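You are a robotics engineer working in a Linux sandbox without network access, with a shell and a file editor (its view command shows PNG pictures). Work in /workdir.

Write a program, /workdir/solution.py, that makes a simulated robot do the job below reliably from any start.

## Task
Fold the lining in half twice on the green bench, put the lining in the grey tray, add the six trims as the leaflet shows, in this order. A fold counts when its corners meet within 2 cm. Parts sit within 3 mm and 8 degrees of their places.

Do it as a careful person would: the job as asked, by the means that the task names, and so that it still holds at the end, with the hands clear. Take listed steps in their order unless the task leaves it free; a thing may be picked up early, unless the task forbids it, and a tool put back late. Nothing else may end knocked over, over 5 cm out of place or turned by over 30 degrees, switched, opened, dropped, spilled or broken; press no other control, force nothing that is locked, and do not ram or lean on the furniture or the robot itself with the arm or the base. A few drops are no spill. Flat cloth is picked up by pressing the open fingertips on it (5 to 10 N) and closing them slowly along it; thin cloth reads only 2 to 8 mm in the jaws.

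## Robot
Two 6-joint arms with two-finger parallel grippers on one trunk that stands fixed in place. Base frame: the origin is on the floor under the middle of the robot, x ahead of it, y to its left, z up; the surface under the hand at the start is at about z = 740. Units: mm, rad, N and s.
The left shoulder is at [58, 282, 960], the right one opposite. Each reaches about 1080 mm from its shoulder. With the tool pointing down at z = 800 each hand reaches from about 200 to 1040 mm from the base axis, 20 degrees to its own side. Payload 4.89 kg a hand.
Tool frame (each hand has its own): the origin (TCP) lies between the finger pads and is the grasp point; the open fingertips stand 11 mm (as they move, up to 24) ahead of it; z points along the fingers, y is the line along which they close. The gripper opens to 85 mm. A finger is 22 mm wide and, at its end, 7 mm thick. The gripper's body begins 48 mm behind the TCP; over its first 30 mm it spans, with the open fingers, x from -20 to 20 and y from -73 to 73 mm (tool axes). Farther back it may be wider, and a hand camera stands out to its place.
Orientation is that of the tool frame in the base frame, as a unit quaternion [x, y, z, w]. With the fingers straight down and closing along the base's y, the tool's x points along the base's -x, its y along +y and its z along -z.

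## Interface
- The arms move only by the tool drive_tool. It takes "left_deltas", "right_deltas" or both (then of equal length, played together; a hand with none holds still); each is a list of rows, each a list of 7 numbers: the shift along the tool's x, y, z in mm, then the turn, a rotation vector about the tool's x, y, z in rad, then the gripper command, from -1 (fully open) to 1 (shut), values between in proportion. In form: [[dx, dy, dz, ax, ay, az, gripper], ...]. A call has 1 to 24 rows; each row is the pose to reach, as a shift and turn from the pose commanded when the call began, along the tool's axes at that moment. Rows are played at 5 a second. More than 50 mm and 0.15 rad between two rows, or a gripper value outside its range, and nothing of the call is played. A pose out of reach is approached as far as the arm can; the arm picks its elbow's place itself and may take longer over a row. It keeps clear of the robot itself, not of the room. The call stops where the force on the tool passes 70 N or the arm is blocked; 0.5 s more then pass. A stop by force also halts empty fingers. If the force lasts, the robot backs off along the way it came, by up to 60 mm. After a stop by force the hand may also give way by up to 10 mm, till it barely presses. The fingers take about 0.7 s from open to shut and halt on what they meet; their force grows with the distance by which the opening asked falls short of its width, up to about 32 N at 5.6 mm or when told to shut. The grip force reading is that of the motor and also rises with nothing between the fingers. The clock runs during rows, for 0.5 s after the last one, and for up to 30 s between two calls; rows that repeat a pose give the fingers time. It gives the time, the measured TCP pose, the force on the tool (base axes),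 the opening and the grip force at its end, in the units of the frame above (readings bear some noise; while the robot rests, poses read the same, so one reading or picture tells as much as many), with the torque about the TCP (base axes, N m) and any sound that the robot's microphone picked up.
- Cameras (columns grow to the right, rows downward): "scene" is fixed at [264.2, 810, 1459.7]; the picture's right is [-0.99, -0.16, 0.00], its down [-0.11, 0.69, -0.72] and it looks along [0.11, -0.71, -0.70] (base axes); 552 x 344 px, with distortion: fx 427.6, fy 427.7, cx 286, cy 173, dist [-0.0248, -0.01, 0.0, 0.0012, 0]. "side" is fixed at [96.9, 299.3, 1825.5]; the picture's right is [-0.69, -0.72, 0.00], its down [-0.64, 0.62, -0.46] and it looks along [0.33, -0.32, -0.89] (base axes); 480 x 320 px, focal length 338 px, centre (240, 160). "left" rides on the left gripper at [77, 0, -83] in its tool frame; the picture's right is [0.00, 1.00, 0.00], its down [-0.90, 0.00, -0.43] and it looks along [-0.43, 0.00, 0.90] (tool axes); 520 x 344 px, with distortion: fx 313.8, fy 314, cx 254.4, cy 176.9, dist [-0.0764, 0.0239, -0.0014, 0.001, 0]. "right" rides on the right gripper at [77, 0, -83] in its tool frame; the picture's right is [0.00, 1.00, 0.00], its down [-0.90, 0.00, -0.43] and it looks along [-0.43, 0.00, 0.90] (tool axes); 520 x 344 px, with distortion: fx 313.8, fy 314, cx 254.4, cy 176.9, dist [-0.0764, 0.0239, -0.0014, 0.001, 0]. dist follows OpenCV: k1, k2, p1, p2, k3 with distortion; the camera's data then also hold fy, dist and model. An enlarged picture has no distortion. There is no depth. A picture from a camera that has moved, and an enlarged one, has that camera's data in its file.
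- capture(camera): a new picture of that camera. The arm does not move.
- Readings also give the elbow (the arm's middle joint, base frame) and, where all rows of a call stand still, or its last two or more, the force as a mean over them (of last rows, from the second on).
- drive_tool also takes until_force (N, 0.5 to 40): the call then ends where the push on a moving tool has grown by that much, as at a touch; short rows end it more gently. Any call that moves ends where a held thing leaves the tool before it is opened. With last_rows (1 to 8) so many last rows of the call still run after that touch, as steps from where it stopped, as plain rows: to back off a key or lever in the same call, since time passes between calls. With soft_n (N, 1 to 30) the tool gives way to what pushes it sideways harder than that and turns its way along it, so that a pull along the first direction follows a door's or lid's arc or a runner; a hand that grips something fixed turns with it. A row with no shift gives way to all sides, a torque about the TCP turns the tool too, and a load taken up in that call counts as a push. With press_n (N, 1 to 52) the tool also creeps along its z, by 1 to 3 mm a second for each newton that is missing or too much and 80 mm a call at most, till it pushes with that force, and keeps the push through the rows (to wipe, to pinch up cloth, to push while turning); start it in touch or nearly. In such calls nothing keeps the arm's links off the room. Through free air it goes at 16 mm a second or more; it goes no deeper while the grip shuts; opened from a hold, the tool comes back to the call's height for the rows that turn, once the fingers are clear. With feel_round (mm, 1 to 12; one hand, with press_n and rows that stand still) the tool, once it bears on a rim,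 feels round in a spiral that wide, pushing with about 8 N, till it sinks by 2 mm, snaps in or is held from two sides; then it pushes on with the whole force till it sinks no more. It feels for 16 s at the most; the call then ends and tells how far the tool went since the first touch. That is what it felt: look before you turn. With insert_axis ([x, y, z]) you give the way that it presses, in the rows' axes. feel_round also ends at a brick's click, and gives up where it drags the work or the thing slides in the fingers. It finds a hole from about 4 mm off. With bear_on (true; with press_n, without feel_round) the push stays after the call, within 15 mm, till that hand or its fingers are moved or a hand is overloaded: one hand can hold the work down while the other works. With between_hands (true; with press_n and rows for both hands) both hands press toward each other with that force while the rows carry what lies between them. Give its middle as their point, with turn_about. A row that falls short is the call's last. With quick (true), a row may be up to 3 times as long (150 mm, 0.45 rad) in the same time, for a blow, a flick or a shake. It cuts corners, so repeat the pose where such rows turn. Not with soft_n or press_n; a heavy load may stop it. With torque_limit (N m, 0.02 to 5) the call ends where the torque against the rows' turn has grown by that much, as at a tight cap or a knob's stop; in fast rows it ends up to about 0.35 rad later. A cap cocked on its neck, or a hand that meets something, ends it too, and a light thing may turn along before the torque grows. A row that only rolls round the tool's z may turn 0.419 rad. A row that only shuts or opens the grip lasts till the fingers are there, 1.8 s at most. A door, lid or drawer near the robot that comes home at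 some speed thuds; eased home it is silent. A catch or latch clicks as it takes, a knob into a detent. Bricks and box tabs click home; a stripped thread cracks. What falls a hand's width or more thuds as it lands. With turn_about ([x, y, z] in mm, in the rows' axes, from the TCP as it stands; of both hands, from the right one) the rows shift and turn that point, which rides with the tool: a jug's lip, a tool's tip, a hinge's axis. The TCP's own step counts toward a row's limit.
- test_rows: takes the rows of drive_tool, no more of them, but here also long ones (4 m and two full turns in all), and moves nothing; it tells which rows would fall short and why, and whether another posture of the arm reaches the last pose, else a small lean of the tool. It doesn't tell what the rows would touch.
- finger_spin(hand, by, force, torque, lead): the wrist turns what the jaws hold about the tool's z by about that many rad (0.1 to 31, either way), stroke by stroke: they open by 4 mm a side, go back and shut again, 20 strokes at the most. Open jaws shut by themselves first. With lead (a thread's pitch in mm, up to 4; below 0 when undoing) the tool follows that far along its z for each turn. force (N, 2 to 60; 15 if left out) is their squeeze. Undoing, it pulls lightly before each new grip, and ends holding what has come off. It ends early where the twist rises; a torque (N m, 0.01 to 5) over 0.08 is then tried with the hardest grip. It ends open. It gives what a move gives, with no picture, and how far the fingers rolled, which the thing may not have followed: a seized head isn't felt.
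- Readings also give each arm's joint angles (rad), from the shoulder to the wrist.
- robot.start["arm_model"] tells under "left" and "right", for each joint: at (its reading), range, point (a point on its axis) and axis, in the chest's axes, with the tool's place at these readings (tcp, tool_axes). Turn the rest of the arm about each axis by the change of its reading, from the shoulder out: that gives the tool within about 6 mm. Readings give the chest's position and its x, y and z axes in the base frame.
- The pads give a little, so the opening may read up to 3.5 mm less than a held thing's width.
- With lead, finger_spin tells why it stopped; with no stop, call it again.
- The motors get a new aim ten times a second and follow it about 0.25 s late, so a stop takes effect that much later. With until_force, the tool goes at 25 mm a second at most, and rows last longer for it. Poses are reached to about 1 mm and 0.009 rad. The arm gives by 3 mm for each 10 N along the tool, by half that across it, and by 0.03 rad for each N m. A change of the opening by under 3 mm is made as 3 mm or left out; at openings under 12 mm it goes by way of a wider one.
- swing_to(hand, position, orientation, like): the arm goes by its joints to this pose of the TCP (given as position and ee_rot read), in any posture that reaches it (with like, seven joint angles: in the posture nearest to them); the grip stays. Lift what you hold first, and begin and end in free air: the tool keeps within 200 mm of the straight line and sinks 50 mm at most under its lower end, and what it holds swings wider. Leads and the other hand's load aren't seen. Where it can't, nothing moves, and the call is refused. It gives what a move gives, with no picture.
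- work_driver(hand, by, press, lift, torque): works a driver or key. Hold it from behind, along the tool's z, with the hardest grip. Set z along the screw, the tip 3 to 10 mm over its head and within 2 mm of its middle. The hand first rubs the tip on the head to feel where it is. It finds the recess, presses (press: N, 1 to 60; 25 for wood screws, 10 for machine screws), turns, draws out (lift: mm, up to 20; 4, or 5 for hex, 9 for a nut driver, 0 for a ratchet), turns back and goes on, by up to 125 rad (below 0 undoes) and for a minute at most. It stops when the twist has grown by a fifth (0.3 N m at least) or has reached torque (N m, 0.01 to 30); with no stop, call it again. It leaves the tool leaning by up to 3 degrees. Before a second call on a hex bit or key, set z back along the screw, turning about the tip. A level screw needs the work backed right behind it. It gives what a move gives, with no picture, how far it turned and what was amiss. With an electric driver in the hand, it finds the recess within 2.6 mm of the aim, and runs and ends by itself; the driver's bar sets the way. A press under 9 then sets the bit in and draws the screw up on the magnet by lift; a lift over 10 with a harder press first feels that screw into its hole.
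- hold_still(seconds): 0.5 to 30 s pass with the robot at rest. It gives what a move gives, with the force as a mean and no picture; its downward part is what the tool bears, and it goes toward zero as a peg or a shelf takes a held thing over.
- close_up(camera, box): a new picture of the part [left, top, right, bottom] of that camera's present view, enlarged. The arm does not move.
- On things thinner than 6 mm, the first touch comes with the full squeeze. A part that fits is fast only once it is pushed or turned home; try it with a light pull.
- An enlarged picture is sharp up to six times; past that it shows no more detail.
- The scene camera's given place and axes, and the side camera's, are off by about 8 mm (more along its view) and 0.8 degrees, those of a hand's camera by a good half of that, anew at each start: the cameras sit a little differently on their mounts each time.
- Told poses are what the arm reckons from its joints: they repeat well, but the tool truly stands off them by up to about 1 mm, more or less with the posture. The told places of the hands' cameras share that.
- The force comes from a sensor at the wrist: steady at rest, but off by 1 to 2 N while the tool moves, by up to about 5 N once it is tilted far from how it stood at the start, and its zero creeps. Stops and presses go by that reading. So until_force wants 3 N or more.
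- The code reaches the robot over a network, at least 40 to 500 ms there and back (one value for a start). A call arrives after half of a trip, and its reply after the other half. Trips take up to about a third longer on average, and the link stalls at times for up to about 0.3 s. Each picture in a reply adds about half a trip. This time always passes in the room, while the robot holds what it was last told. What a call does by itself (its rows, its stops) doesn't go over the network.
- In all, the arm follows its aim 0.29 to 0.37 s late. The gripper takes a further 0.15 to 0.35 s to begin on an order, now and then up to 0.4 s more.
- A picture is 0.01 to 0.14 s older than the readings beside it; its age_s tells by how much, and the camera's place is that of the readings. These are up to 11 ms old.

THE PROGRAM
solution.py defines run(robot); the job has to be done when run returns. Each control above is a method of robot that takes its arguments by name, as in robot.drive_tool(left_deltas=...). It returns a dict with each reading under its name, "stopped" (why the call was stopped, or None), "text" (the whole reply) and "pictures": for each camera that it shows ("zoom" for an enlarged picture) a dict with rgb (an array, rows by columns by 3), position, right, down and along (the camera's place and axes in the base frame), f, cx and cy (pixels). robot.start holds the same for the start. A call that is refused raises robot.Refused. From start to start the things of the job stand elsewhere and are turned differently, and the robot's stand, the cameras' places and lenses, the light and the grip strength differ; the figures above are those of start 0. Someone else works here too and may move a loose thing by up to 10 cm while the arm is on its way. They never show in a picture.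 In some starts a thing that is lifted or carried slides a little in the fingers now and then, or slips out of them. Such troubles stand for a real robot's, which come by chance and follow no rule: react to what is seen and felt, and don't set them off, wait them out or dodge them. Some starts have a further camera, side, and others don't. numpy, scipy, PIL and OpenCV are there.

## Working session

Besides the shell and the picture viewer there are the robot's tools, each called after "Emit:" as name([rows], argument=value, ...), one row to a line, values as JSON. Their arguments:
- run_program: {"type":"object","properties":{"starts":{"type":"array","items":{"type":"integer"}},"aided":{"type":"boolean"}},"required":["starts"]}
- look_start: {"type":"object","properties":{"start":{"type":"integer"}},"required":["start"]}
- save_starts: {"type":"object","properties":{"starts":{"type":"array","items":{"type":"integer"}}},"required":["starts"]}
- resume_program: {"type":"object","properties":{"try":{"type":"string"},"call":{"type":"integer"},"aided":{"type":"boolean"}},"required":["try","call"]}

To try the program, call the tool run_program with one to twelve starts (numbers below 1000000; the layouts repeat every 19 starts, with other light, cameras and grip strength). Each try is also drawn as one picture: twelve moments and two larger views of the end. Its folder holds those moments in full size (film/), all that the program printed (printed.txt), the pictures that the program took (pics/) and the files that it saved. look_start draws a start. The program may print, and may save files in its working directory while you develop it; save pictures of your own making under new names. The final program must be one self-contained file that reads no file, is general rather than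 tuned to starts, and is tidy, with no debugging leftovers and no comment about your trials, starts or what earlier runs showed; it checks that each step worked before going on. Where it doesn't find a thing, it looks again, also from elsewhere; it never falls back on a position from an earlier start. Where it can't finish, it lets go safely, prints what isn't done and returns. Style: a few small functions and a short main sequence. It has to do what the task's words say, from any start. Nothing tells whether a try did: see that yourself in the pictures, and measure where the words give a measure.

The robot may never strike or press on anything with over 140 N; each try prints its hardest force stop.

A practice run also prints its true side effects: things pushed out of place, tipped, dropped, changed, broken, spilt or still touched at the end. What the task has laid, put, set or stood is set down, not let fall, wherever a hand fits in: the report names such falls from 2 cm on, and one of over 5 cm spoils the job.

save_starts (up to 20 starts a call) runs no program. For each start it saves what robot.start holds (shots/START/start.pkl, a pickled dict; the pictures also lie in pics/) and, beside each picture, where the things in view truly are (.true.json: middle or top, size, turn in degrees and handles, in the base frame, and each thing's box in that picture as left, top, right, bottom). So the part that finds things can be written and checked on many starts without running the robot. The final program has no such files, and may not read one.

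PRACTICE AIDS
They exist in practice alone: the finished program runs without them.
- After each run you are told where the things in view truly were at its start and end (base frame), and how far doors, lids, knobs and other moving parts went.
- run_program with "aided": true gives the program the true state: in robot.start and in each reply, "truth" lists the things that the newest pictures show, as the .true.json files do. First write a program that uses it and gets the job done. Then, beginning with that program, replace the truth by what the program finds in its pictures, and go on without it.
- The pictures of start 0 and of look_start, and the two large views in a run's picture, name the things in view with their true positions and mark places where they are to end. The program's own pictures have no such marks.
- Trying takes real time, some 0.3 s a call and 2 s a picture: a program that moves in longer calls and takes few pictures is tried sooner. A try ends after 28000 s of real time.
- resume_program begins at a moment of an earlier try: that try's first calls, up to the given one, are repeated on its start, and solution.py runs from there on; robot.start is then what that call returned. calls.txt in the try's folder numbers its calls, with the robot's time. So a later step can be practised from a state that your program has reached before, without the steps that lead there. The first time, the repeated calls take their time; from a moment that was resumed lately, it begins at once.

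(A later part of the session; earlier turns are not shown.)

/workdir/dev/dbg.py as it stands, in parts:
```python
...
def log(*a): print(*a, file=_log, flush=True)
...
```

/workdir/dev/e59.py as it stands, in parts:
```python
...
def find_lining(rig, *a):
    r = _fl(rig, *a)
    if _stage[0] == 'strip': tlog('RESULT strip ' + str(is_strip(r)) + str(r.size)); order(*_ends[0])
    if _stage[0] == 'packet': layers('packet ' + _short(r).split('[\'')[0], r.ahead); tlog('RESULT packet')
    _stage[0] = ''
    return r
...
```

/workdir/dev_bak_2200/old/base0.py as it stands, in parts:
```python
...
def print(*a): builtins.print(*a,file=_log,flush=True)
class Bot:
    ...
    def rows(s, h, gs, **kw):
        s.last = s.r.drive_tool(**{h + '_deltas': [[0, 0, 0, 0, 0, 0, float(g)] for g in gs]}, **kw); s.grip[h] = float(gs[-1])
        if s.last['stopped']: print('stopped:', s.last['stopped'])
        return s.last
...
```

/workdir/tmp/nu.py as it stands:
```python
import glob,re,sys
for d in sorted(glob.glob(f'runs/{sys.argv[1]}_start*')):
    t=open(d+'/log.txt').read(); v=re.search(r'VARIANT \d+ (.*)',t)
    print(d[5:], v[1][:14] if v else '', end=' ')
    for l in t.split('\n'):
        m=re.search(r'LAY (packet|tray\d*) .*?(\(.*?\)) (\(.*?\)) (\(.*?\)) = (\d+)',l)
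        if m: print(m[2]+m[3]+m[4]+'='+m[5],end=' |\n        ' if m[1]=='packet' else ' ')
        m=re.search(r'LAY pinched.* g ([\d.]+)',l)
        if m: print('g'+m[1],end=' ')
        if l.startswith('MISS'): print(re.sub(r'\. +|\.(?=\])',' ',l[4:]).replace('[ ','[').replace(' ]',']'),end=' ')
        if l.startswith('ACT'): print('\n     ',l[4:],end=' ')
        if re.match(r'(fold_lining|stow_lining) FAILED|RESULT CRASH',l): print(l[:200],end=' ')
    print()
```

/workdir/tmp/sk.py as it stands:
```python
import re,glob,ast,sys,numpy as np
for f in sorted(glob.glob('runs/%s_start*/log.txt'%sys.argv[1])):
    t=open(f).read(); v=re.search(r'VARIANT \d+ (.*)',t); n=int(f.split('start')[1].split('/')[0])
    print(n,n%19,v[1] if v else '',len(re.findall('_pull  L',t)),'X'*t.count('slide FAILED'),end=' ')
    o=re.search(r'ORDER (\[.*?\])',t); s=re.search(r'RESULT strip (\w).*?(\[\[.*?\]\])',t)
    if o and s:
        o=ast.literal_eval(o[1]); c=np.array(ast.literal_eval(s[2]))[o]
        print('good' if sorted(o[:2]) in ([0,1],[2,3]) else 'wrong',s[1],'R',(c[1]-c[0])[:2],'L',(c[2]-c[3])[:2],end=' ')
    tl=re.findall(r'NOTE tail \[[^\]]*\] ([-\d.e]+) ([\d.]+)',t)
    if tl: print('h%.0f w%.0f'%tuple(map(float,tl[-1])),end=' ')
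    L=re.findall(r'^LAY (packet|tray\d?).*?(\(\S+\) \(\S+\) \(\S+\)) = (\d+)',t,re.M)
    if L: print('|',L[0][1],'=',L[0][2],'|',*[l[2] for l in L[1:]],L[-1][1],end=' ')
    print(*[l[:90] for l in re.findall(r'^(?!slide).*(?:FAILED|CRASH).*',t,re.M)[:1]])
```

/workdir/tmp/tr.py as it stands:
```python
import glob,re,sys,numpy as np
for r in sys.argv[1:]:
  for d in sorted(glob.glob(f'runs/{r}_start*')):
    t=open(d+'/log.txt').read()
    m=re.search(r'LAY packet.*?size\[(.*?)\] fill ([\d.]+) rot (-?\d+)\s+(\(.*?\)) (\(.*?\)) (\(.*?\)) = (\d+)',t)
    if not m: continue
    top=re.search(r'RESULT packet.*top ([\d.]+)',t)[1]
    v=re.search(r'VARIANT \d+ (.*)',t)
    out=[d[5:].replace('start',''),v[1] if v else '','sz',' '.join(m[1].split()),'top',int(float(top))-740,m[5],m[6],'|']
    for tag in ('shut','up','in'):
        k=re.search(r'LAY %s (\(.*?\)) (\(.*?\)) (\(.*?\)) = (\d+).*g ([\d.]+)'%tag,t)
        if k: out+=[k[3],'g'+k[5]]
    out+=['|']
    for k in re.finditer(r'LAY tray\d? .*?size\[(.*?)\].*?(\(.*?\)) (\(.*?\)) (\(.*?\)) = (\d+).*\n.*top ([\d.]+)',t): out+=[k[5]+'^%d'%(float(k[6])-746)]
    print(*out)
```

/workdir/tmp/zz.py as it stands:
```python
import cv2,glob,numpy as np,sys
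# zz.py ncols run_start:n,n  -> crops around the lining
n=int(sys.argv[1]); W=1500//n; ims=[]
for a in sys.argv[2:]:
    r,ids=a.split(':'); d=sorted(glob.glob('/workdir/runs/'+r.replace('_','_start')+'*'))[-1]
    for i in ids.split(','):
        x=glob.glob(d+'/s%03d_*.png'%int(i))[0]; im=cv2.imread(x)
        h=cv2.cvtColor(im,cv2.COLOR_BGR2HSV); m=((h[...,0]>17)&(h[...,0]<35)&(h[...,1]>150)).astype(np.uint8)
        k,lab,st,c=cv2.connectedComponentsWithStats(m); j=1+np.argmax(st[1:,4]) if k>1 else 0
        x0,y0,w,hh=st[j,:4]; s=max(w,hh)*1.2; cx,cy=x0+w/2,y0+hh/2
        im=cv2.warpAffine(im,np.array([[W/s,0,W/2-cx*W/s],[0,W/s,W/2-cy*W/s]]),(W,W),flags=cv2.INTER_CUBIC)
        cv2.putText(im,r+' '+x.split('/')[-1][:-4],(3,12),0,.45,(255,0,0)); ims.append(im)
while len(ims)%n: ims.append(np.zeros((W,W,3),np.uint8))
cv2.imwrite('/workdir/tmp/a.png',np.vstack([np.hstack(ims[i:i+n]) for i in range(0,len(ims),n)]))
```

```bash
cd /workdir; python3 tmp/sk.py 100 | cut -c1-210; python3 tmp/nu.py 100 | grep -v "FAILED" | sed 's/ err / e/; s/ rot / r/' | cut -c1-110; python3 - <<'E'
import re,glob
for d in sorted(glob.glob('runs/100_start*')):
    t=open(d+'/log.txt').read(); out=[]
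    for l in t.split('\n'):
        m=re.search(r' s(\d+) .*\] find_lining.*-> L area ([\d.]+)',l)
        if m: out.append('%d'%(100*float(m[2])))
        m=re.search(r' s(\d+) .*\] shake_out',l)
        if m: out.append('[S s%s]'%m[1])
        if 'RESULT flat' in l: break
    print(d[-4:],' '.join(out[:34]))
E
```

```text
1171 12 [(20, 70), (60, 130), (70, 10)] 8  good T R [ 2 -9] L [ 5 -9] h12 w112 | (2,-6) (-3,-5) (6,-3) = 8 | 11 (3,3) (0,5) (9,5) 
1190 12 [(30, 55), (90, 110), (100, 10)] 19  good T R [ 2 -2] L [ 4 -3] h10 w111 | (2,-1) (-5,1) (1,0) = 7 | 7 (3,2) (-4,3) (0,4) 
1209 12 [(30, 55), (90, 110), (50, 10)] 12 X good T R [ 0 -9] L [ 6 -9] h14 w111 | (0,-7) (-3,-3) (3,-6) = 7 | 22 26 19 15 (7,4) (2,16) (-4,3) 
1228 12 [(30, 55), (90, 110), (100, 10)] 10  good T R [ 1 -4] L [ 5 -5] h14 w112 | (0,-3) (-1,-2) (5,0) = 6 | 28 36 39 30 (0,0) (0,5) (6,29) 
1247 12 [(40, 65), (120, 130), (110, 10)] 49  fold_lining FAILED the lining could not be spread flat
1266 12 [(40, 65), (120, 130), (110, 10)] 49  fold_lining FAILED the lining could not be spread flat
1285 12 [(20, 70), (60, 130), (70, 10)] 44  good T R [ 2 -6] L [ 7 -9] h11 w114 | (1,-2) (-4,3) (2,3) = 6 | 38 38 26 (2,1) (-1,3) (8,25) 
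1304 12 [(30, 55), (90, 110), (100, 10)] 8  good T R [ 0 -8] L [ 6 -9] h9 w114 | (0,-6) (-4,-7) (2,-4) = 8 | 8 (-1,2) (-7,3) (-3,3) 
1323 12 [(20, 70), (60, 130), (70, 10)] 28  good T R [ 2 -5] L [ 5 -6] h9 w111 | (1,-2) (-3,2) (1,1) = 5 | 33 30 23 (2,1) (-20,9) (-2,14) 
1342 12 [(30, 55), (90, 110), (50, 10)] 49 X fold_lining FAILED the lining could not be spread flat
1361 12 [(30, 55), (90, 110), (50, 10)] 32  good T R [ 4 -3] L [ 7 -4] h10 w109 | (3,0) (0,3) (2,2) = 4 | 6 (3,2) (2,5) (4,5) 
1380 12 [(40, 65), (120, 130), (110, 10)] 49 X fold_lining FAILED the lining could not be spread flat
100_start1171 [(20, 70), (60 (2,-6)(-3,-5)(6,-3)=8 |
        (3,3)(0,5)(9,5)=11  [4 5] e[-0 1] r4 
100_start1190 [(30, 55), (90 (2,-1)(-5,1)(1,0)=7 |
        (3,2)(-4,3)(0,4)=7  [1 2] e[3 -1] r-3 
100_start1209 [(30, 55), (90 (0,-7)(-3,-3)(3,-6)=7 |
        (5,11)(-1,15)(8,21)=22  [4 19] e[-1 0] r0 
      s (5,12)(-1,16)(10,24)=26  [6 22] e[-1 -0] r-9 g8.4 
      m (7,9)(-1,17)(-4,19)=19  [-0 20] e[7 2] r-16 g2.9 
      m (7,4)(2,16)(-4,3)=15  [13 2] e[10 -6] r-19 
100_start1228 [(30, 55), (90 (0,-3)(-1,-2)(5,0)=6 |
        (0,1)(1,6)(16,23)=28  [14 18] e[0 -4] r1 
      s (0,1)(2,5)(22,30)=36  [18 23] e[-1 -6] r-5 g2.3 
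      m (0,1)(2,6)(13,38)=39  [3 18] e[-8 -18] r-13 g2.0 
      m (0,0)(0,5)(6,29)=30  [0 14] e[-5 -15] r-18 
100_start1285 [(20, 70), (60 (1,-2)(-4,3)(2,3)=6 |
        (1,2)(-1,4)(18,34)=38  [16 24] e[-2 -10] r1 
      s (2,1)(0,3)(20,34)=38  [14 22] e[-4 -11] r-4 g2.1 
      m (2,1)(-1,3)(8,25)=26  [2 9] e[-6 -16] r-10 
100_start1304 [(30, 55), (90 (0,-6)(-4,-7)(2,-4)=8 |
        (-1,2)(-7,3)(-3,3)=8  [1 2] e[3 0] r-6 
100_start1323 [(20, 70), (60 (1,-2)(-3,2)(1,1)=5 |
        (3,1)(-1,5)(16,30)=33  [12 23] e[-2 -5] r1 
      s (2,0)(-1,4)(15,26)=30  [12 20] e[-2 -5] r-11 g4.4 
      m (2,1)(-20,9)(-2,14)=23  [-0 14] e[3 0] r-20 
100_start1361 [(30, 55), (90 (3,0)(0,3)(2,2)=4 |
        (3,2)(2,5)(4,5)=6  [3 2] e[0 -2] r-1 
1171 28 46 90 91 100 100 100 100 100
1190 28 45 68 78 84 85 87 90 90 92 91 [S s28] 42 68 89 98 102 103 102 97 103 103
1209 28 42 67 72 85 101 101 101 101 101 101 101 101
1228 28 43 84 88 90 91 99 98 97 99 102
1247 28 49 69 83 83 86 87 88 88 [S s25] 25 26 26 26 26 26 26 26 26 26 26 26 26 26 26 27 27 27 27 27 27 27 27 27
1266 28 51 85 86 88 88 90 90 [S s25] 30 31 31 31 31 31 31 31 31 31 31 31 31 31 31 31 31 31 31 31 31 31 31 31 31
1285 28 55 82 85 87 92 93 94 94 94 94 94 94 [S s29] 32 33 35 35 35 35 35 35 35 35 35 35 35 35 35 35 35 35 35 35
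1304 28 43 78 80 91 91 99 100 100
1323 28 54 82 88 89 89 88 89 89 89 89 91 [S s30] 33 33 33 46 54 64 63 62 63 62 62 75 91 102 105 104 105 104
1342 28 53 81 87 89 89 90 91 91 [S s25] 45 47 52 52 52 52 53 53 53 53 53 53 53 53 53 53 53 53 53 53 53 53 53 53
1361 28 50 76 84 86 86 87 87 88 87 88 87 87 87 88 88 90 90 89 [S s35] 44 55 65 65 65 65 65 78 83 90 102 103 98 103
1380 28 50 69 83 84 85 87 87 87 87 87 87 87 87 87 87 86 87 88 89 88 88 88 88 88 87 88 88 87 88 [S s48] 28 28 28
```

```bash
cd /workdir; cat > tmp/pp.py <<'E'
import cv2,glob,numpy as np,sys,re
W=300;rows=[]
for r in sys.argv[1:]:
    d=sorted(glob.glob('/workdir/runs/'+r.replace('_','_start')+'*'))[-1]
    t=open(d+'/log.txt').read(); ims=[]
    n=int(re.search(r' s(\d+) t\d+ r\d+\] put_in_tray',t)[1])
    for i in ([n]+[int(x)-1 for x in re.findall(r'SIDE (\d+)',t)])[:5]:
        x=glob.glob(d+'/s%03d_*.png'%i)[0]; im=cv2.imread(x)
        if i<=n: s,cx,cy=340,245,170
        else:
            h=cv2.cvtColor(im,cv2.COLOR_BGR2HSV); m=((h[...,0]>17)&(h[...,0]<35)&(h[...,1]>150)).astype(np.uint8)
            k,lab,st,c=cv2.connectedComponentsWithStats(m); j=1+np.argmax(st[1:,4]) if k>1 else 0
            x0,y0,w,hh=st[j,:4]; s=max(w,hh)*1.25; cx,cy=x0+w/2,y0+hh/2
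        im=cv2.warpAffine(im,np.array([[W/s,0,W/2-cx*W/s],[0,W/s,W/2-cy*W/s]]),(W,W),flags=cv2.INTER_CUBIC)
        im=np.clip(im*(225/np.percentile(im,97)),0,255).astype(np.uint8)
        cv2.putText(im,r+' %d'%i,(3,12),0,.45,(255,0,0)); ims.append(im)
    rows.append(np.hstack(ims+[0*ims[0]]*(5-len(ims))))
cv2.imwrite('/workdir/tmp/a.png',np.vstack(rows))
E
python3 tmp/pp.py 100_1228 100_1285 100_1323 100_1209; python3 tmp/tr.py 099 100 | sed 's/{.*}//; s/\[.*\]//' | cut -c1-120
```

```text
099_1140  sz 161.9 162.9 top 16 (1,0) (4,1) | (6,-2) g6.8 (10,29) g5.1 (20,42) g5.1 | 46^24 45^21 45^22 39^21
099_1141  sz 163. 161.6 top 25 (-5,-4) (8,12) | (8,9) g8.0 (7,12) g7.7 (5,17) g7.7 | 20^39 11^30
099_1142  sz 162.7 163.3 top 21 (1,0) (11,16) | (10,11) g7.7 (12,23) g4.1 (12,35) g4.1 | 36^25 35^21 24^19 15^27
099_1143  sz 159.4 161.2 top 15 (3,-2) (6,0) | (7,0) g6.6 (8,5) g2.8 (9,13) g2.8 | 20^29 6^24
099_1144  sz 161.1 158.9 top 23 (-2,1) (6,17) | (5,14) g7.1 (8,20) g6.0 (10,32) g6.0 | 32^27 33^23 22^19 11^21
099_1145  sz 165.9 160. top 22 (6,1) (12,11) | (7,1) g3.2 (10,7) g3.2 (10,17) g3.2 | 22^36 19^28 23^27
099_1146  sz 160.7 164.5 top 13 (-2,1) (3,1) | (3,0) g8.1 (8,10) g5.9 (15,26) g5.9 | 29^23 23^21 13^16 9^14
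099_1147  sz 159.9 160.8 top 36 (-3,-3) (0,-3) | (-1,-6) g12.8 (-1,-5) g8.4 (0,-1) g8.4 | 5^27
099_1149  sz 165.4 162.2 top 23 (-1,-3) (11,11) | (7,11) g4.4 (4,13) g3.1 (2,16) g3.1 | 19^39 16^27 5^26 9^25
099_1150  sz 162. 168.9 top 25 (-11,-13) (6,7) | (8,0) g10.8 (5,7) g10.5 (5,14) g10.5 | 35^34 26^29
099_1151  sz 163.6 161.2 top 24 (-4,-4) (11,12) | (11,10) g6.3 (2,15) g2.7 (8,41) g2.7 | 41^39 28^28 33^26
100_1171  sz 161.4 163.5 top 16 (-3,-5) (6,-3) | (6,-4) g6.6 (6,-4) g5.9 (9,5) g5.9 | 11^22
100_1190  sz 162.1 160.5 top 17 (-5,1) (1,0) | (3,0) g6.0 (2,5) g4.1 (0,6) g4.1 | 7^27
100_1209  sz 160.9 163.3 top 16 (-3,-3) (3,-6) | (6,-7) g6.0 (4,3) g2.4 (8,21) g2.4 | 22^21 26^21 19^19 15^20
100_1228  sz 161.7 162.2 top 18 (-1,-2) (5,0) | (6,-1) g9.2 (10,11) g8.2 (16,24) g8.2 | 28^24 36^19 39^23 30^22
100_1285  sz 161.7 162.1 top 17 (-4,3) (2,3) | (6,8) g6.0 (15,25) g3.9 (19,32) g3.9 | 38^22 38^19 26^22
100_1304  sz 161.6 162.7 top 17 (-4,-7) (2,-4) | (3,-4) g4.4 (3,6) g4.0 (-3,6) g4.0 | 8^29
100_1323  sz 162.2 162.6 top 11 (-3,2) (1,1) | (1,0) g9.1 (13,24) g4.4 (18,31) g4.4 | 33^22 30^18 23^19
100_1361  sz 162.3 161.9 top 13 (0,3) (2,2) | (3,1) g6.5 (3,1) g4.7 (5,4) g4.7 | 6^20
```

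View /workdir/tmp/a.png

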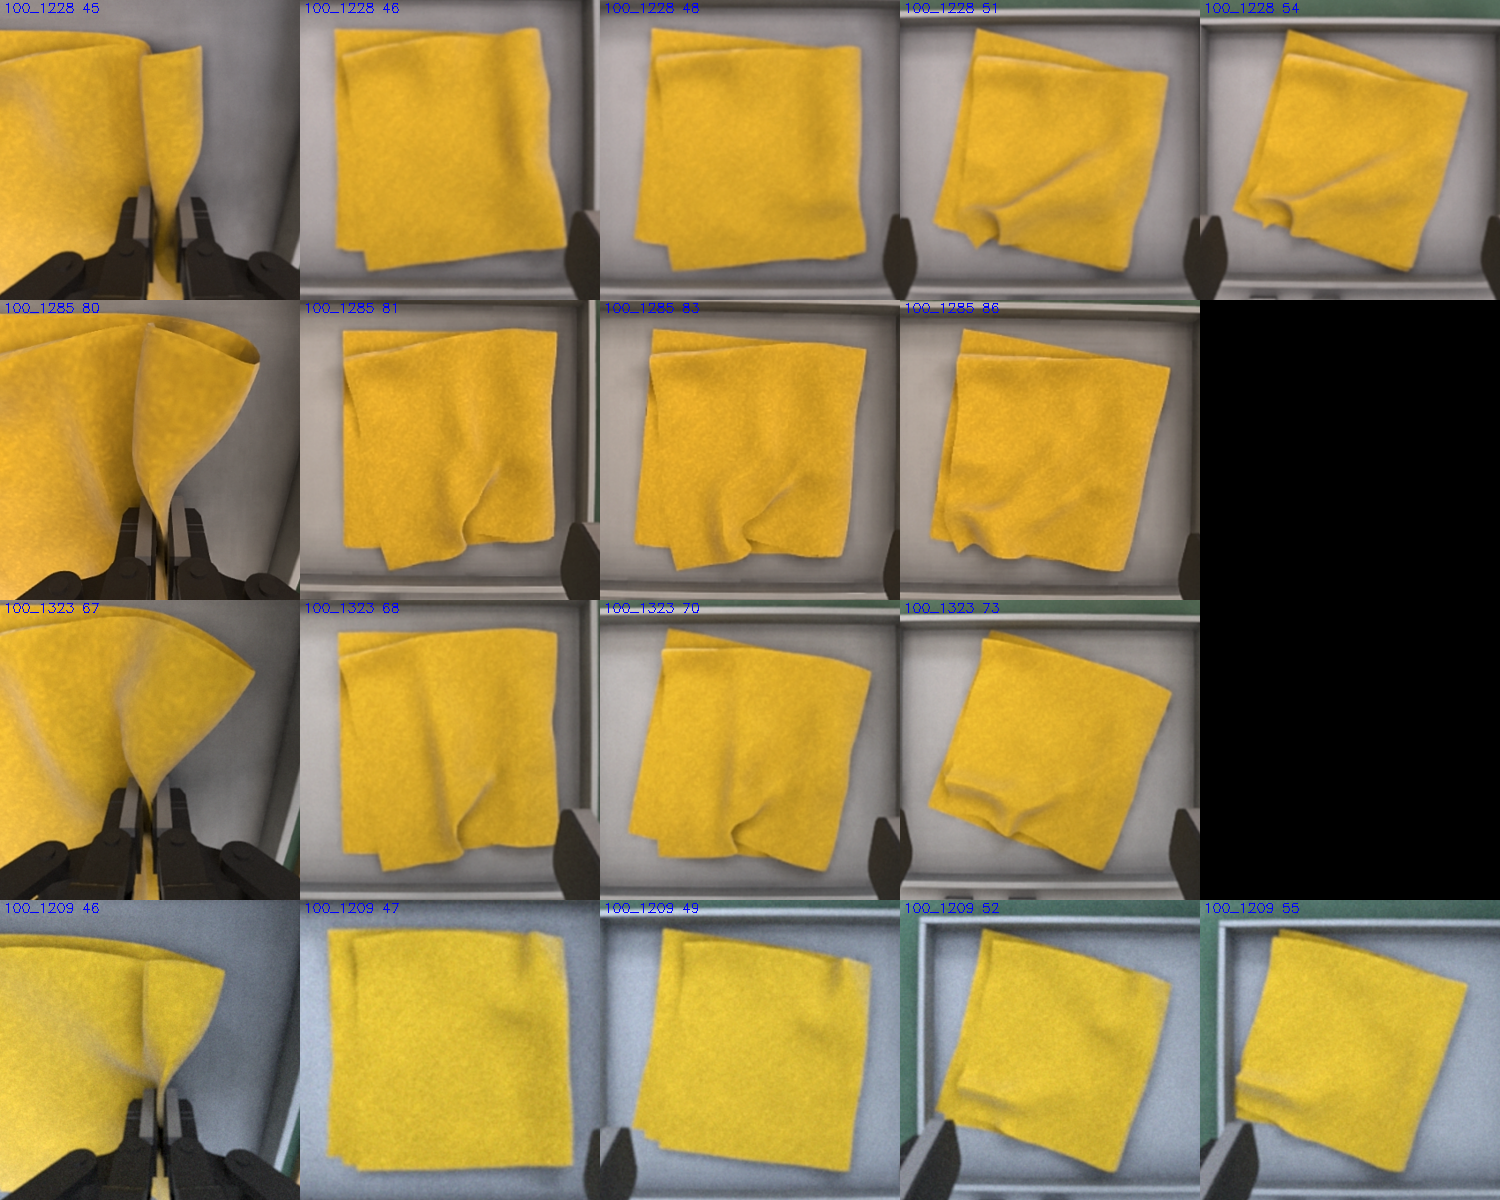

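```bash
cd /workdir
python3 tmp/zz.py 6 100_1190:29,30 100_1285:30 100_1323:31 100_1361:36,39 100_1342:26,40 100_1247:26,40 100_1266:40 100_1380:49; grep -n "put_in_tray\|^ACT\|SIDE" runs/100_start1228/log.txt | cut -c1-60; grep -n capture runs/100_start1228/calls.txt | tail -12 | tr '\n' ' '
```

```text
71:[201-212 s45 t422 r975] put_in_tray  L area 0.27 c[ 398.2
74:SIDE 47
76:ACT s
79:SIDE 49
84:ACT m
87:SIDE 52
92:ACT m
95:SIDE 55
208:208 410.9 s capture 210:210 416.9 s capture 215:215 425.7 s capture 218:218 429.6 s capture 225:225 442.9 s capture 228:228 446.9 s capture 233:233 458.5 s capture 239:239 470.7 s capture 242:242 474.6 s capture 247:247 485.9 s capture 253:253 497.4 s capture 256:256 501.3 s capture 
```

View /workdir/tmp/a.png

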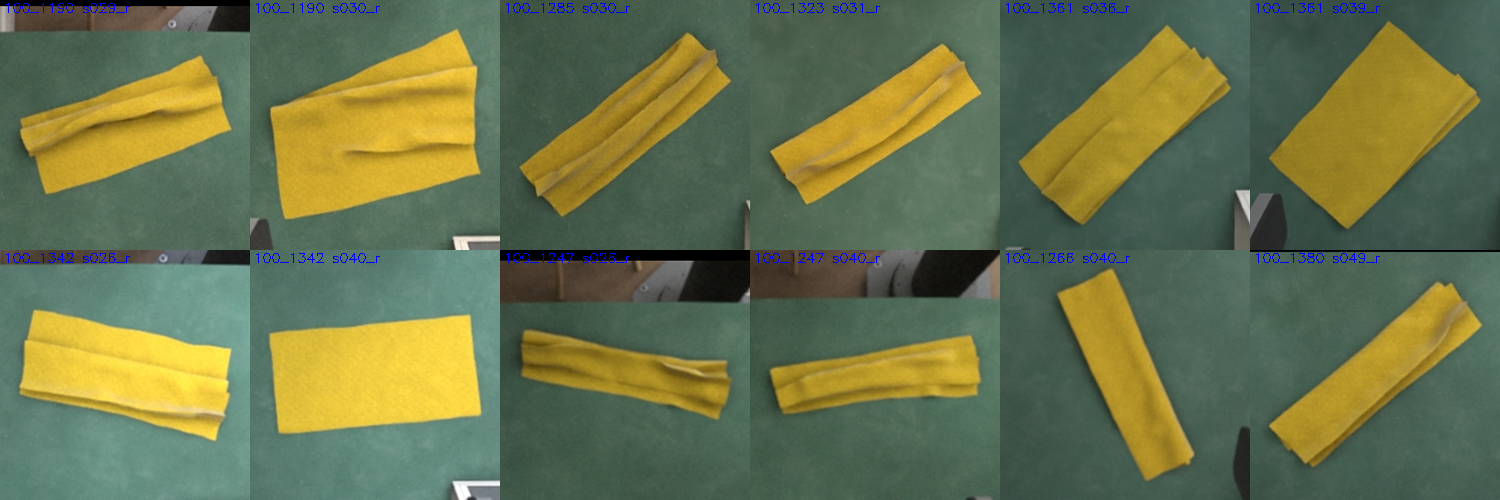

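```bash
cd /workdir; ls dev; cat dev/tidy; cat dev/mk; wc -l dev/p*.py
```

```text
check.py
dbg.py
e40.py
e41.py
e42.py
e43.py
e44.py
e45.py
e50.py
e51.py
e52.py
e53.py
e54.py
e55.py
e56.py
e57.py
e58.py
e59.py
e60.py
e61.py
e62.py
e63.py
e64.py
e65.py
e66.py
e67.py
e68.py
e69.py
e70.py
mk
old
p1_core.py
p2_clothsee.py
p3_survey.py
p4_spread.py
p5_fold.py
p6_trimsee.py
p7_trims.py
p8_main.py
sub.py
t_cal.py
t_cal2.py
t_corn.py
t_tray0.py
tidy
#!/usr/bin/env python3
import glob,re,subprocess
t=''.join(open(f).read() for f in sorted(glob.glob('/workdir/dev/p[0-9]_*.py')))
t=re.sub(r'^ *note\(.*\n','',t,flags=re.M).replace('except Failed as e:','except Failed:')
open('/workdir/solution.py','w').write(t)
subprocess.run('cd /workdir; python3 -m py_compile solution.py; python3 dev/check.py; python3 -m pyflakes solution.py 2>/dev/null; grep -n "note\\|log(\\|truth" solution.py; wc -l solution.py; md5sum solution.py; date',shell=True)
#!/bin/bash
cd /workdir; f=""; for n in "$@"; do f="$f dev/$n.py"; rm -f tmp/count_$n; done; cat dev/p[0-9]_*.py dev/dbg.py $f > solution.py; python3 -m py_compile solution.py; date
python3 /workdir/dev/check.py
  351 dev/p1_core.py
  117 dev/p2_clothsee.py
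  101 dev/p3_survey.py
  198 dev/p4_spread.py
  211 dev/p5_fold.py
  171 dev/p6_trimsee.py
  302 dev/p7_trims.py
   67 dev/p8_main.py
 1518 total
```

```bash
cd /workdir; cat dev/p5_fold.py dev/p8_main.py
```

```text
# ---------------------------------------------------------------- folding the lining

def first_fold(rig, bench, ends):
    """Lifts the lining by the ends of its middle line and drapes it towards the robot; tells where the crease ends."""
    pinch_middle(rig, ends)
    half = np.linalg.norm(ends['left'] - ends['right']) / 2
    crease = np.array([max(370, bench.site[0] - 115), bench.site[1]])

    def poses(hand, *way):
        return [off_body(hand, at(crease + [x, SIGN[hand] * (half - INSET)], BENCH + height),
                         turn(Y, -trail * (hand == 'right')) @ tool(-90 * SIGN[hand])) for x, height, trail in way]

    rig.move({hand: [(rig.place(hand) + 155 * Z, None), *poses(hand, (215, 148, 0))] for hand in HANDS}, step=15)
    rig.wait(1.5)
    holding(rig, HANDS)
    note('hang')
    rig.move({hand: poses(hand, (135, 118, 3), (40, 32, 10), (0, 8, 10)) for hand in HANDS}, step=20)
    end = rig.tips('left')[:2]
    rig.grip(HANDS, 8, 14, 24, 24, 24)
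    rig.move({hand: [(rig.place(hand) - rig.axes(hand)[:, 2] * 45, None)] for hand in HANDS}, step=8)
    return end


def is_strip(lining):
    return np.abs(lining.size - [SIDE / 2 + 3, SIDE + 4]).max() < 9 and lining.fill > 0.94


def raise_end(rig, end):
    """The right hand takes the standing crease at its left end and lifts it; tells where the two corners stand out."""
    rig.opening['right'] = 44
    rig.move({'right': [by_tips(at(end, BENCH + height), tool(90)) for height in (150, 30)]})
    rig.go('right', *by_tips(at(end, BENCH + 5), tool(90)), step=8)
    rig.grip(['right'], *np.linspace(44, 0, 8)[1:], 0, 0, 0)
    if rig.gap('right') < 0.8:
        rig.shift(['right'], 25 * Z)
        pinch(rig, {'right': (end - [4, 0], tool(90))}, 38., -1)
    lift = [by_tips(at(end, BENCH) + [68 * k * k, -58 * k * k, 134 * k],
                    turn(Y, -20 * k) @ turn(X, 32 * k) @ tool(90)) for k in (1 / 3, 2 / 3, 1)]
    for attempt in range(3):
        rig.move({'right': lift[1::-1] + lift[1:] if attempt else lift}, step=10)
        holding(rig, ['right'])
        corner, parted = sight_corners(rig)
        if parted < 18:
            break
    return corner


def sight_corners(rig):
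    """Where the raised corners are, seen from two sides, and how far they have parted."""
    top = rig.tips('right') - INSET * rig.axes('right')[:, 0]
    guess = top + 135 * rig.axes('right')[:, 2]
    rig.opening['left'] = 60
    rig.go('left', guess + [0, 150, 190], tool(45, -25))
    places, rays, parted = [], [], 0
    for aside in (-15, 115):
        rig.go('left', guess + [aside, 75, 125], tool(90, -42))
        rig.wait()
        view = rig.look('left')
        tips = hanging_tips(view, guess)
        places, rays = places + [view.place], rays + [unit(tips.mean(0))]
        parted = max(parted, np.linalg.norm(np.ptp(tips, axis=0)) * np.linalg.norm(guess - view.place))
    corner, miss = meeting(places, rays)
    note('corner', corner, round(miss), round(parted), top)
    if miss > 12 or abs(np.linalg.norm(corner - top) - 140) > 25:
        raise Failed('the corners of the lining were not found')
    return corner, parted


def take_corners(rig, corner):
    """The left hand takes both layers beside the raised corners."""
    top = rig.tips('right') - INSET * rig.axes('right')[:, 0]
    pointing = tool(-100, 60)[:, 2]

    def grasp(back):
        down = unit(corner - top)
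        up = -unit(down - pointing * (down @ pointing))
        return by_tips(corner - 30 * down + pointing * (20 - back), np.c_[up, np.cross(pointing, up), pointing])

    rig.go('left', *grasp(45), step=30)
    rig.go('left', *grasp(0), step=8)
    rig.grip(['left'], *np.linspace(60, 0, 10)[1:], 0, 0, 0)
    holding(rig, HANDS)
    note('held', rig)


def sight_tail(rig, guess):
    """The outer corner of the strip's end that lies on the bench, and the direction of that end."""
    rig.wait()
    seen = Lining(rig.look('left'), BENCH + 3)
    corner = min(seen.corners(), key=lambda c: np.linalg.norm(c.place - guess)) if seen.area else None
    if corner is None or np.linalg.norm(corner.place - guess) > 45:
        raise Failed('the other end of the lining was not seen')
    edges = [unit(corner.place - seen.outline[(corner.index + k) % len(seen.outline)]) for k in (-70, 70)]
    return corner.place, max(edges, key=lambda edge: edge[0])


def second_fold(rig, bench, strip):
    """Draws the strip towards the tray by its held end, and lays this end on the other."""
    width = np.linalg.norm(rig.tips('left') - rig.tips('right')) - 3

    def tips(xy, height, over, trail, ahead=X[:2], slack=0):
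        """Both hands' fingertips and axes; `over` is how far the end has been turned over, in degrees."""
        square = turn(Z, heading(ahead))
        return {'left': (at(xy, BENCH + height), square @ turn(Y, 11) @ turn(X, trail) @ tool()),
                'right': (at(xy - ahead * (width - slack), BENCH + height + 2),
                          square @ turn(Y, np.interp(over, [135, 170], [-18, -10])) @ tool(90 - over))}

    def carry(*stages):
        rig.move({hand: [by_tips(*stage[hand]) for stage in stages] for hand in HANDS}, step=12)
        holding(rig, HANDS)

    def goal():
        """Where the left fingertips let go: a wider hold is nearer to the corners, and a slanting tail swings back."""
        spare, slant = np.clip(width - 111, -8, 8), heading(ahead)
        return corner + ahead * (spare + 0.3 * slant - 34) + leftward(ahead) * (0.8 * spare + 0.25 * slant + 24.5)

    tail = np.array([strip.edge(strip.middle, strip.ahead)[0], np.clip(-200, *bench.site[1] + [-40, 35])])
    x = tail[0] - 30
    start = {hand: (rig.tips(hand), rig.axes(hand)) for hand in HANDS}
    level = tips(np.array([x, start['right'][0][1] + 20]), 115, 55, -30)
    stages = []
    for k in np.linspace(0.2, 1, 5):
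        mixed = {hand: start[hand][0] * (1 - k) + level[hand][0] * k for hand in HANDS}
        mixed['left'] = mixed['right'] + unit(mixed['left'] - mixed['right']) * width
        stages.append({hand: (mixed[hand], blend(start[hand][1], level[hand][1], k)) for hand in HANDS})
    carry(*stages, tips(np.array([x, tail[1] + 170]), 150, 70, -15), tips(np.array([x, tail[1] + 150]), 185, 85, -2))
    corner, ahead = sight_tail(rig, tail)
    trail = next(t for t in range(30, -1, -3) if t < 3 or np.linalg.norm(
        wrist('left', *by_tips(*tips(corner - [30, -21], 12, 180, t, ahead)['left']))[0][:2] - SHOULDER['left']) < REACH)
    for leg, stages in enumerate(([(130, 140, 100, 0.2, 0), (65, 100, 135, 0.5, 0.5), (35, 62, 155, 0.8, 1)],
                                  [(12, 38, 172, 1, 1), (0, 12, 180, 1, 1)])):
        if leg:
            corner, ahead = sight_tail(rig, corner)
        back = leftward(ahead)
        note('tail', corner, heading(ahead), width, np.array([30., 21.]), trail)
        carry(*[tips(goal() + back * short, height, over, trail * share, ahead, 9 * slack) for short, height, over, share, slack in stages])
    note('down', rig)
    rig.grip(['right'], 8, 14, 20, 20, 20)
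    out = -unit(rig.axes('right')[:, 2] + 0.2 * at(ahead, 0))
    rig.shift(['right'], 45 * out, step=6)
    rig.shift(['right'], 60 * Z)
    rig.go('right', *off_body('right', rig.tips('right') + [-75, 0, 50], rig.axes('right')))
    rig.shift(['right'], 120 * Z)
    rig.grip(['left'], 8, 14, 20, 20, 20)
    rig.move({'left': [by_tips(*tips(goal() - back * way, height, 180, trail * share, ahead)['left']) for way, height, share in ((25, 20, 1), (45, 25, 0.5))]}, step=5)
    rig.shift(['left'], 40 * Z, step=10)
    rig.move({'left': [(rig.place('left') + [20, 30, 80], None), (rig.place('left') + [40, 300, 200], tool())]})
    return corner + (back - ahead) * SIDE / 4


def is_packet(lining, fill=0.88):
    return np.abs(lining.size - SIDE / 2 - 3).max() < 18 and lining.fill > fill


def put_in_tray(rig, packet, home, back):
    """Gathers the packet's spine between the fingers and draws it over the tray's wall, to lie at `home`."""
    spine = packet.edge(packet.middle, packet.across)
    depth, opening = 61., 69.
    axes = tool(heading(packet.ahead))
    pinch(rig, {'left': (spine + packet.across * (opening / 2 - depth), turn(at(packet.ahead, 0), -2) @ axes)}, opening, -1, 12)
    held = rig.tips('left')[:2]
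    end, square = home + back * (packet.size[1] / 2 - depth + 18), tool(heading(back) - 90)
    note('stage', 'shut')
    rig.move({'left': [by_tips(at(held + packet.across * far, BENCH + height), axes) for far, height in ((5, 25), (25, 50))]}, step=12)
    note('stage', 'up')
    rig.move({'left': [by_tips(at(end - back * short, BENCH + height), square) for short, height in ((150, 50), (40, 42), (0, 16))]}, step=12)
    holding(rig, ['left'])
    note('stage', 'in')
    rig.grip(['left'], 8, 14, 20, 26, 26, 26)
    rig.shift(['left'], 80 * Z, step=15)


def stroke(rig, packet, back):
    """One fingertip holds the packet's spine down while the other one draws the top layer flat."""
    centre, axes = packet.edge(packet.middle - 40 * leftward(back), back) - 36 * back, tool(heading(back) - 90)
    rig.opening['left'] = 50
    rig.go('left', *by_tips(at(centre, BENCH + 55), axes))
    rig.go('left', *by_tips(at(centre, BENCH + 10), axes), step=10)
    openings = [50] * 7 + [*np.linspace(50, OPEN, 10)[1:], OPEN, OPEN]
    rig.press({'left': [[0, (50 - now) / 2, 0, 0, 0, 0, now] for now in openings]}, 14)
    rig.shift(['left'], 50 * Z, step=15)


def top_corner(rig, packet):
    """The top layer's corner, and by how much it misses those beneath. From the side, each layer's edge shows as a dark line."""
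    square = np.c_[packet.ahead, packet.across]
    outline = (packet.outline - packet.middle) @ square
    front, side = outline[:, 0].max(), outline[outline[:, 0] > 40, 1].min()
    view = rig.look_at('left', at(packet.middle + square @ [front - 28, side + 18], BENCH + 10), 200, roll=38)
    xs, ys = np.meshgrid(front + np.arange(-48, -18), side + np.arange(-5, 70, 0.5), indexing='ij')
    pixels = view.pixels(np.insert(packet.middle + np.stack([xs, ys], -1) @ square.T, 2, BENCH + 10, -1))
    shade = ndimage.gaussian_filter(sample(view.shade(0.4), pixels), (2, 0.5, 0))
    dark = ndimage.grey_closing(shade[..., 1], (1, 9)) - shade[..., 1]
    on_cloth = ndimage.minimum_filter(warmth(np.exp(shade)), (1, 9)) > 0.2
    lines = (dark > 0.05) & (dark == ndimage.maximum_filter(dark, (1, 7))) & on_cloth
    edge = np.median(np.where(lines, ys, side).max(1)) + 2
    top, beneath = (outline[part, 0].max() for part in (np.abs(outline[:, 1] - edge - 8) < 3, outline[:, 1] < max(edge - 6, side + 4)))
    return packet.middle + square @ [top, edge], np.array([top - beneath, edge - side])


def move_corner(rig, packet, corner, miss):
    """Pinches up the top layer near its corner and lays it on those beneath; the pinch itself draws it in a little."""
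    square = np.c_[packet.ahead, packet.across]
    pinch(rig, {'left': (corner + square @ [-30, 16], tool(heading(packet.across)))}, 30., 1, floor=BENCH + 7)
    place, way = rig.place('left'), square @ ([8, 2] - miss)
    note('stage', 'pinched')
    rig.move({'left': [(place + at(way * share, height), None) for share, height in ((0, 12), (1, 12), (1, 4))]}, step=6)
    rig.grip(['left'], 8, 14, 20, 26, 26, 26)
    rig.shift(['left'], 60 * Z, step=15)


# ---------------------------------------------------------------- the job

def fold_lining(rig, bench):
    """Spreads the lining and folds it twice; tells how it lies then."""
    end = first_fold(rig, bench, spread_out(rig, bench))
    strip = find_lining(rig, end + [60, -140])
    if not is_strip(strip):
        raise Failed('the first fold has come out askew')
    take_corners(rig, raise_end(rig, end))
    packet = find_lining(rig, second_fold(rig, bench, strip))
    if not is_packet(packet):
        raise Failed('the second fold has come out askew')
    return packet


def packet_in_tray(rig, tray):
    home = tray.point(COMPARTMENT)
    for distance in (300, 380):
        packet = Lining(rig.look_at('left', home, distance), home[2] + 4)
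        if packet.area and is_packet(packet, 0.8) and np.all(np.abs((packet.outline - home[:2]) @ tray.axes[:2, :2]) < [108, 128]):
            return packet
    raise Failed('the lining does not lie folded in the tray')


def stow_lining(rig, packet):
    """Puts the folded lining in the tray's compartment and sees that its corners still meet; tells where the tray is."""
    park(rig, 'right')
    tray = find_tray(rig)
    home, back = tray.point(COMPARTMENT)[:2], tray.axes[:2, 1]
    put_in_tray(rig, packet, home + 20 * back, back)
    packet = laid = packet_in_tray(rig, tray)
    corner, miss = top_corner(rig, packet)
    note('miss', packet, corner, miss, '-')
    for remedy in ('stroke', 'stroke', 'move', 'move', 'move'):
        taut = (laid.middle - packet.middle) @ back > 12        # the whole packet has followed a stroke
        if remedy == 'stroke' and np.linalg.norm(miss) > 9 and not taut:
            stroke(rig, packet, back)
        elif remedy == 'move' and np.linalg.norm(miss) > 15:
            move_corner(rig, packet, corner, miss)
        else:
            continue
        packet = packet_in_tray(rig, tray)
        corner, miss = top_corner(rig, packet)
        note('miss', packet, corner, miss, remedy)
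    if np.linalg.norm(miss) > 25:
        raise Failed('the corners of the lining have come apart')
    return tray


def run(robot):
    rig = Rig(robot)
    to_do = ['fold the lining', 'put it in the tray'] + [f'add the {shape.name}' for shape, _, _ in KIT]
    try:
        packet = fold_lining(rig, survey(rig))
        to_do.pop(0)
        tray = stow_lining(rig, packet)
        to_do.pop(0)
        for done in range(len(KIT)):
            add_trim(rig, tray, KIT[:done])
            to_do.pop(0)
    except (Failed, robot.Refused) as failure:
        print(f'Stopped, as {failure}. Not done: {", ".join(to_do)}.')
        put_down(rig)
    with suppress(Failed, robot.Refused):
        rig.rise(HANDS, TRAVEL - 100)
```

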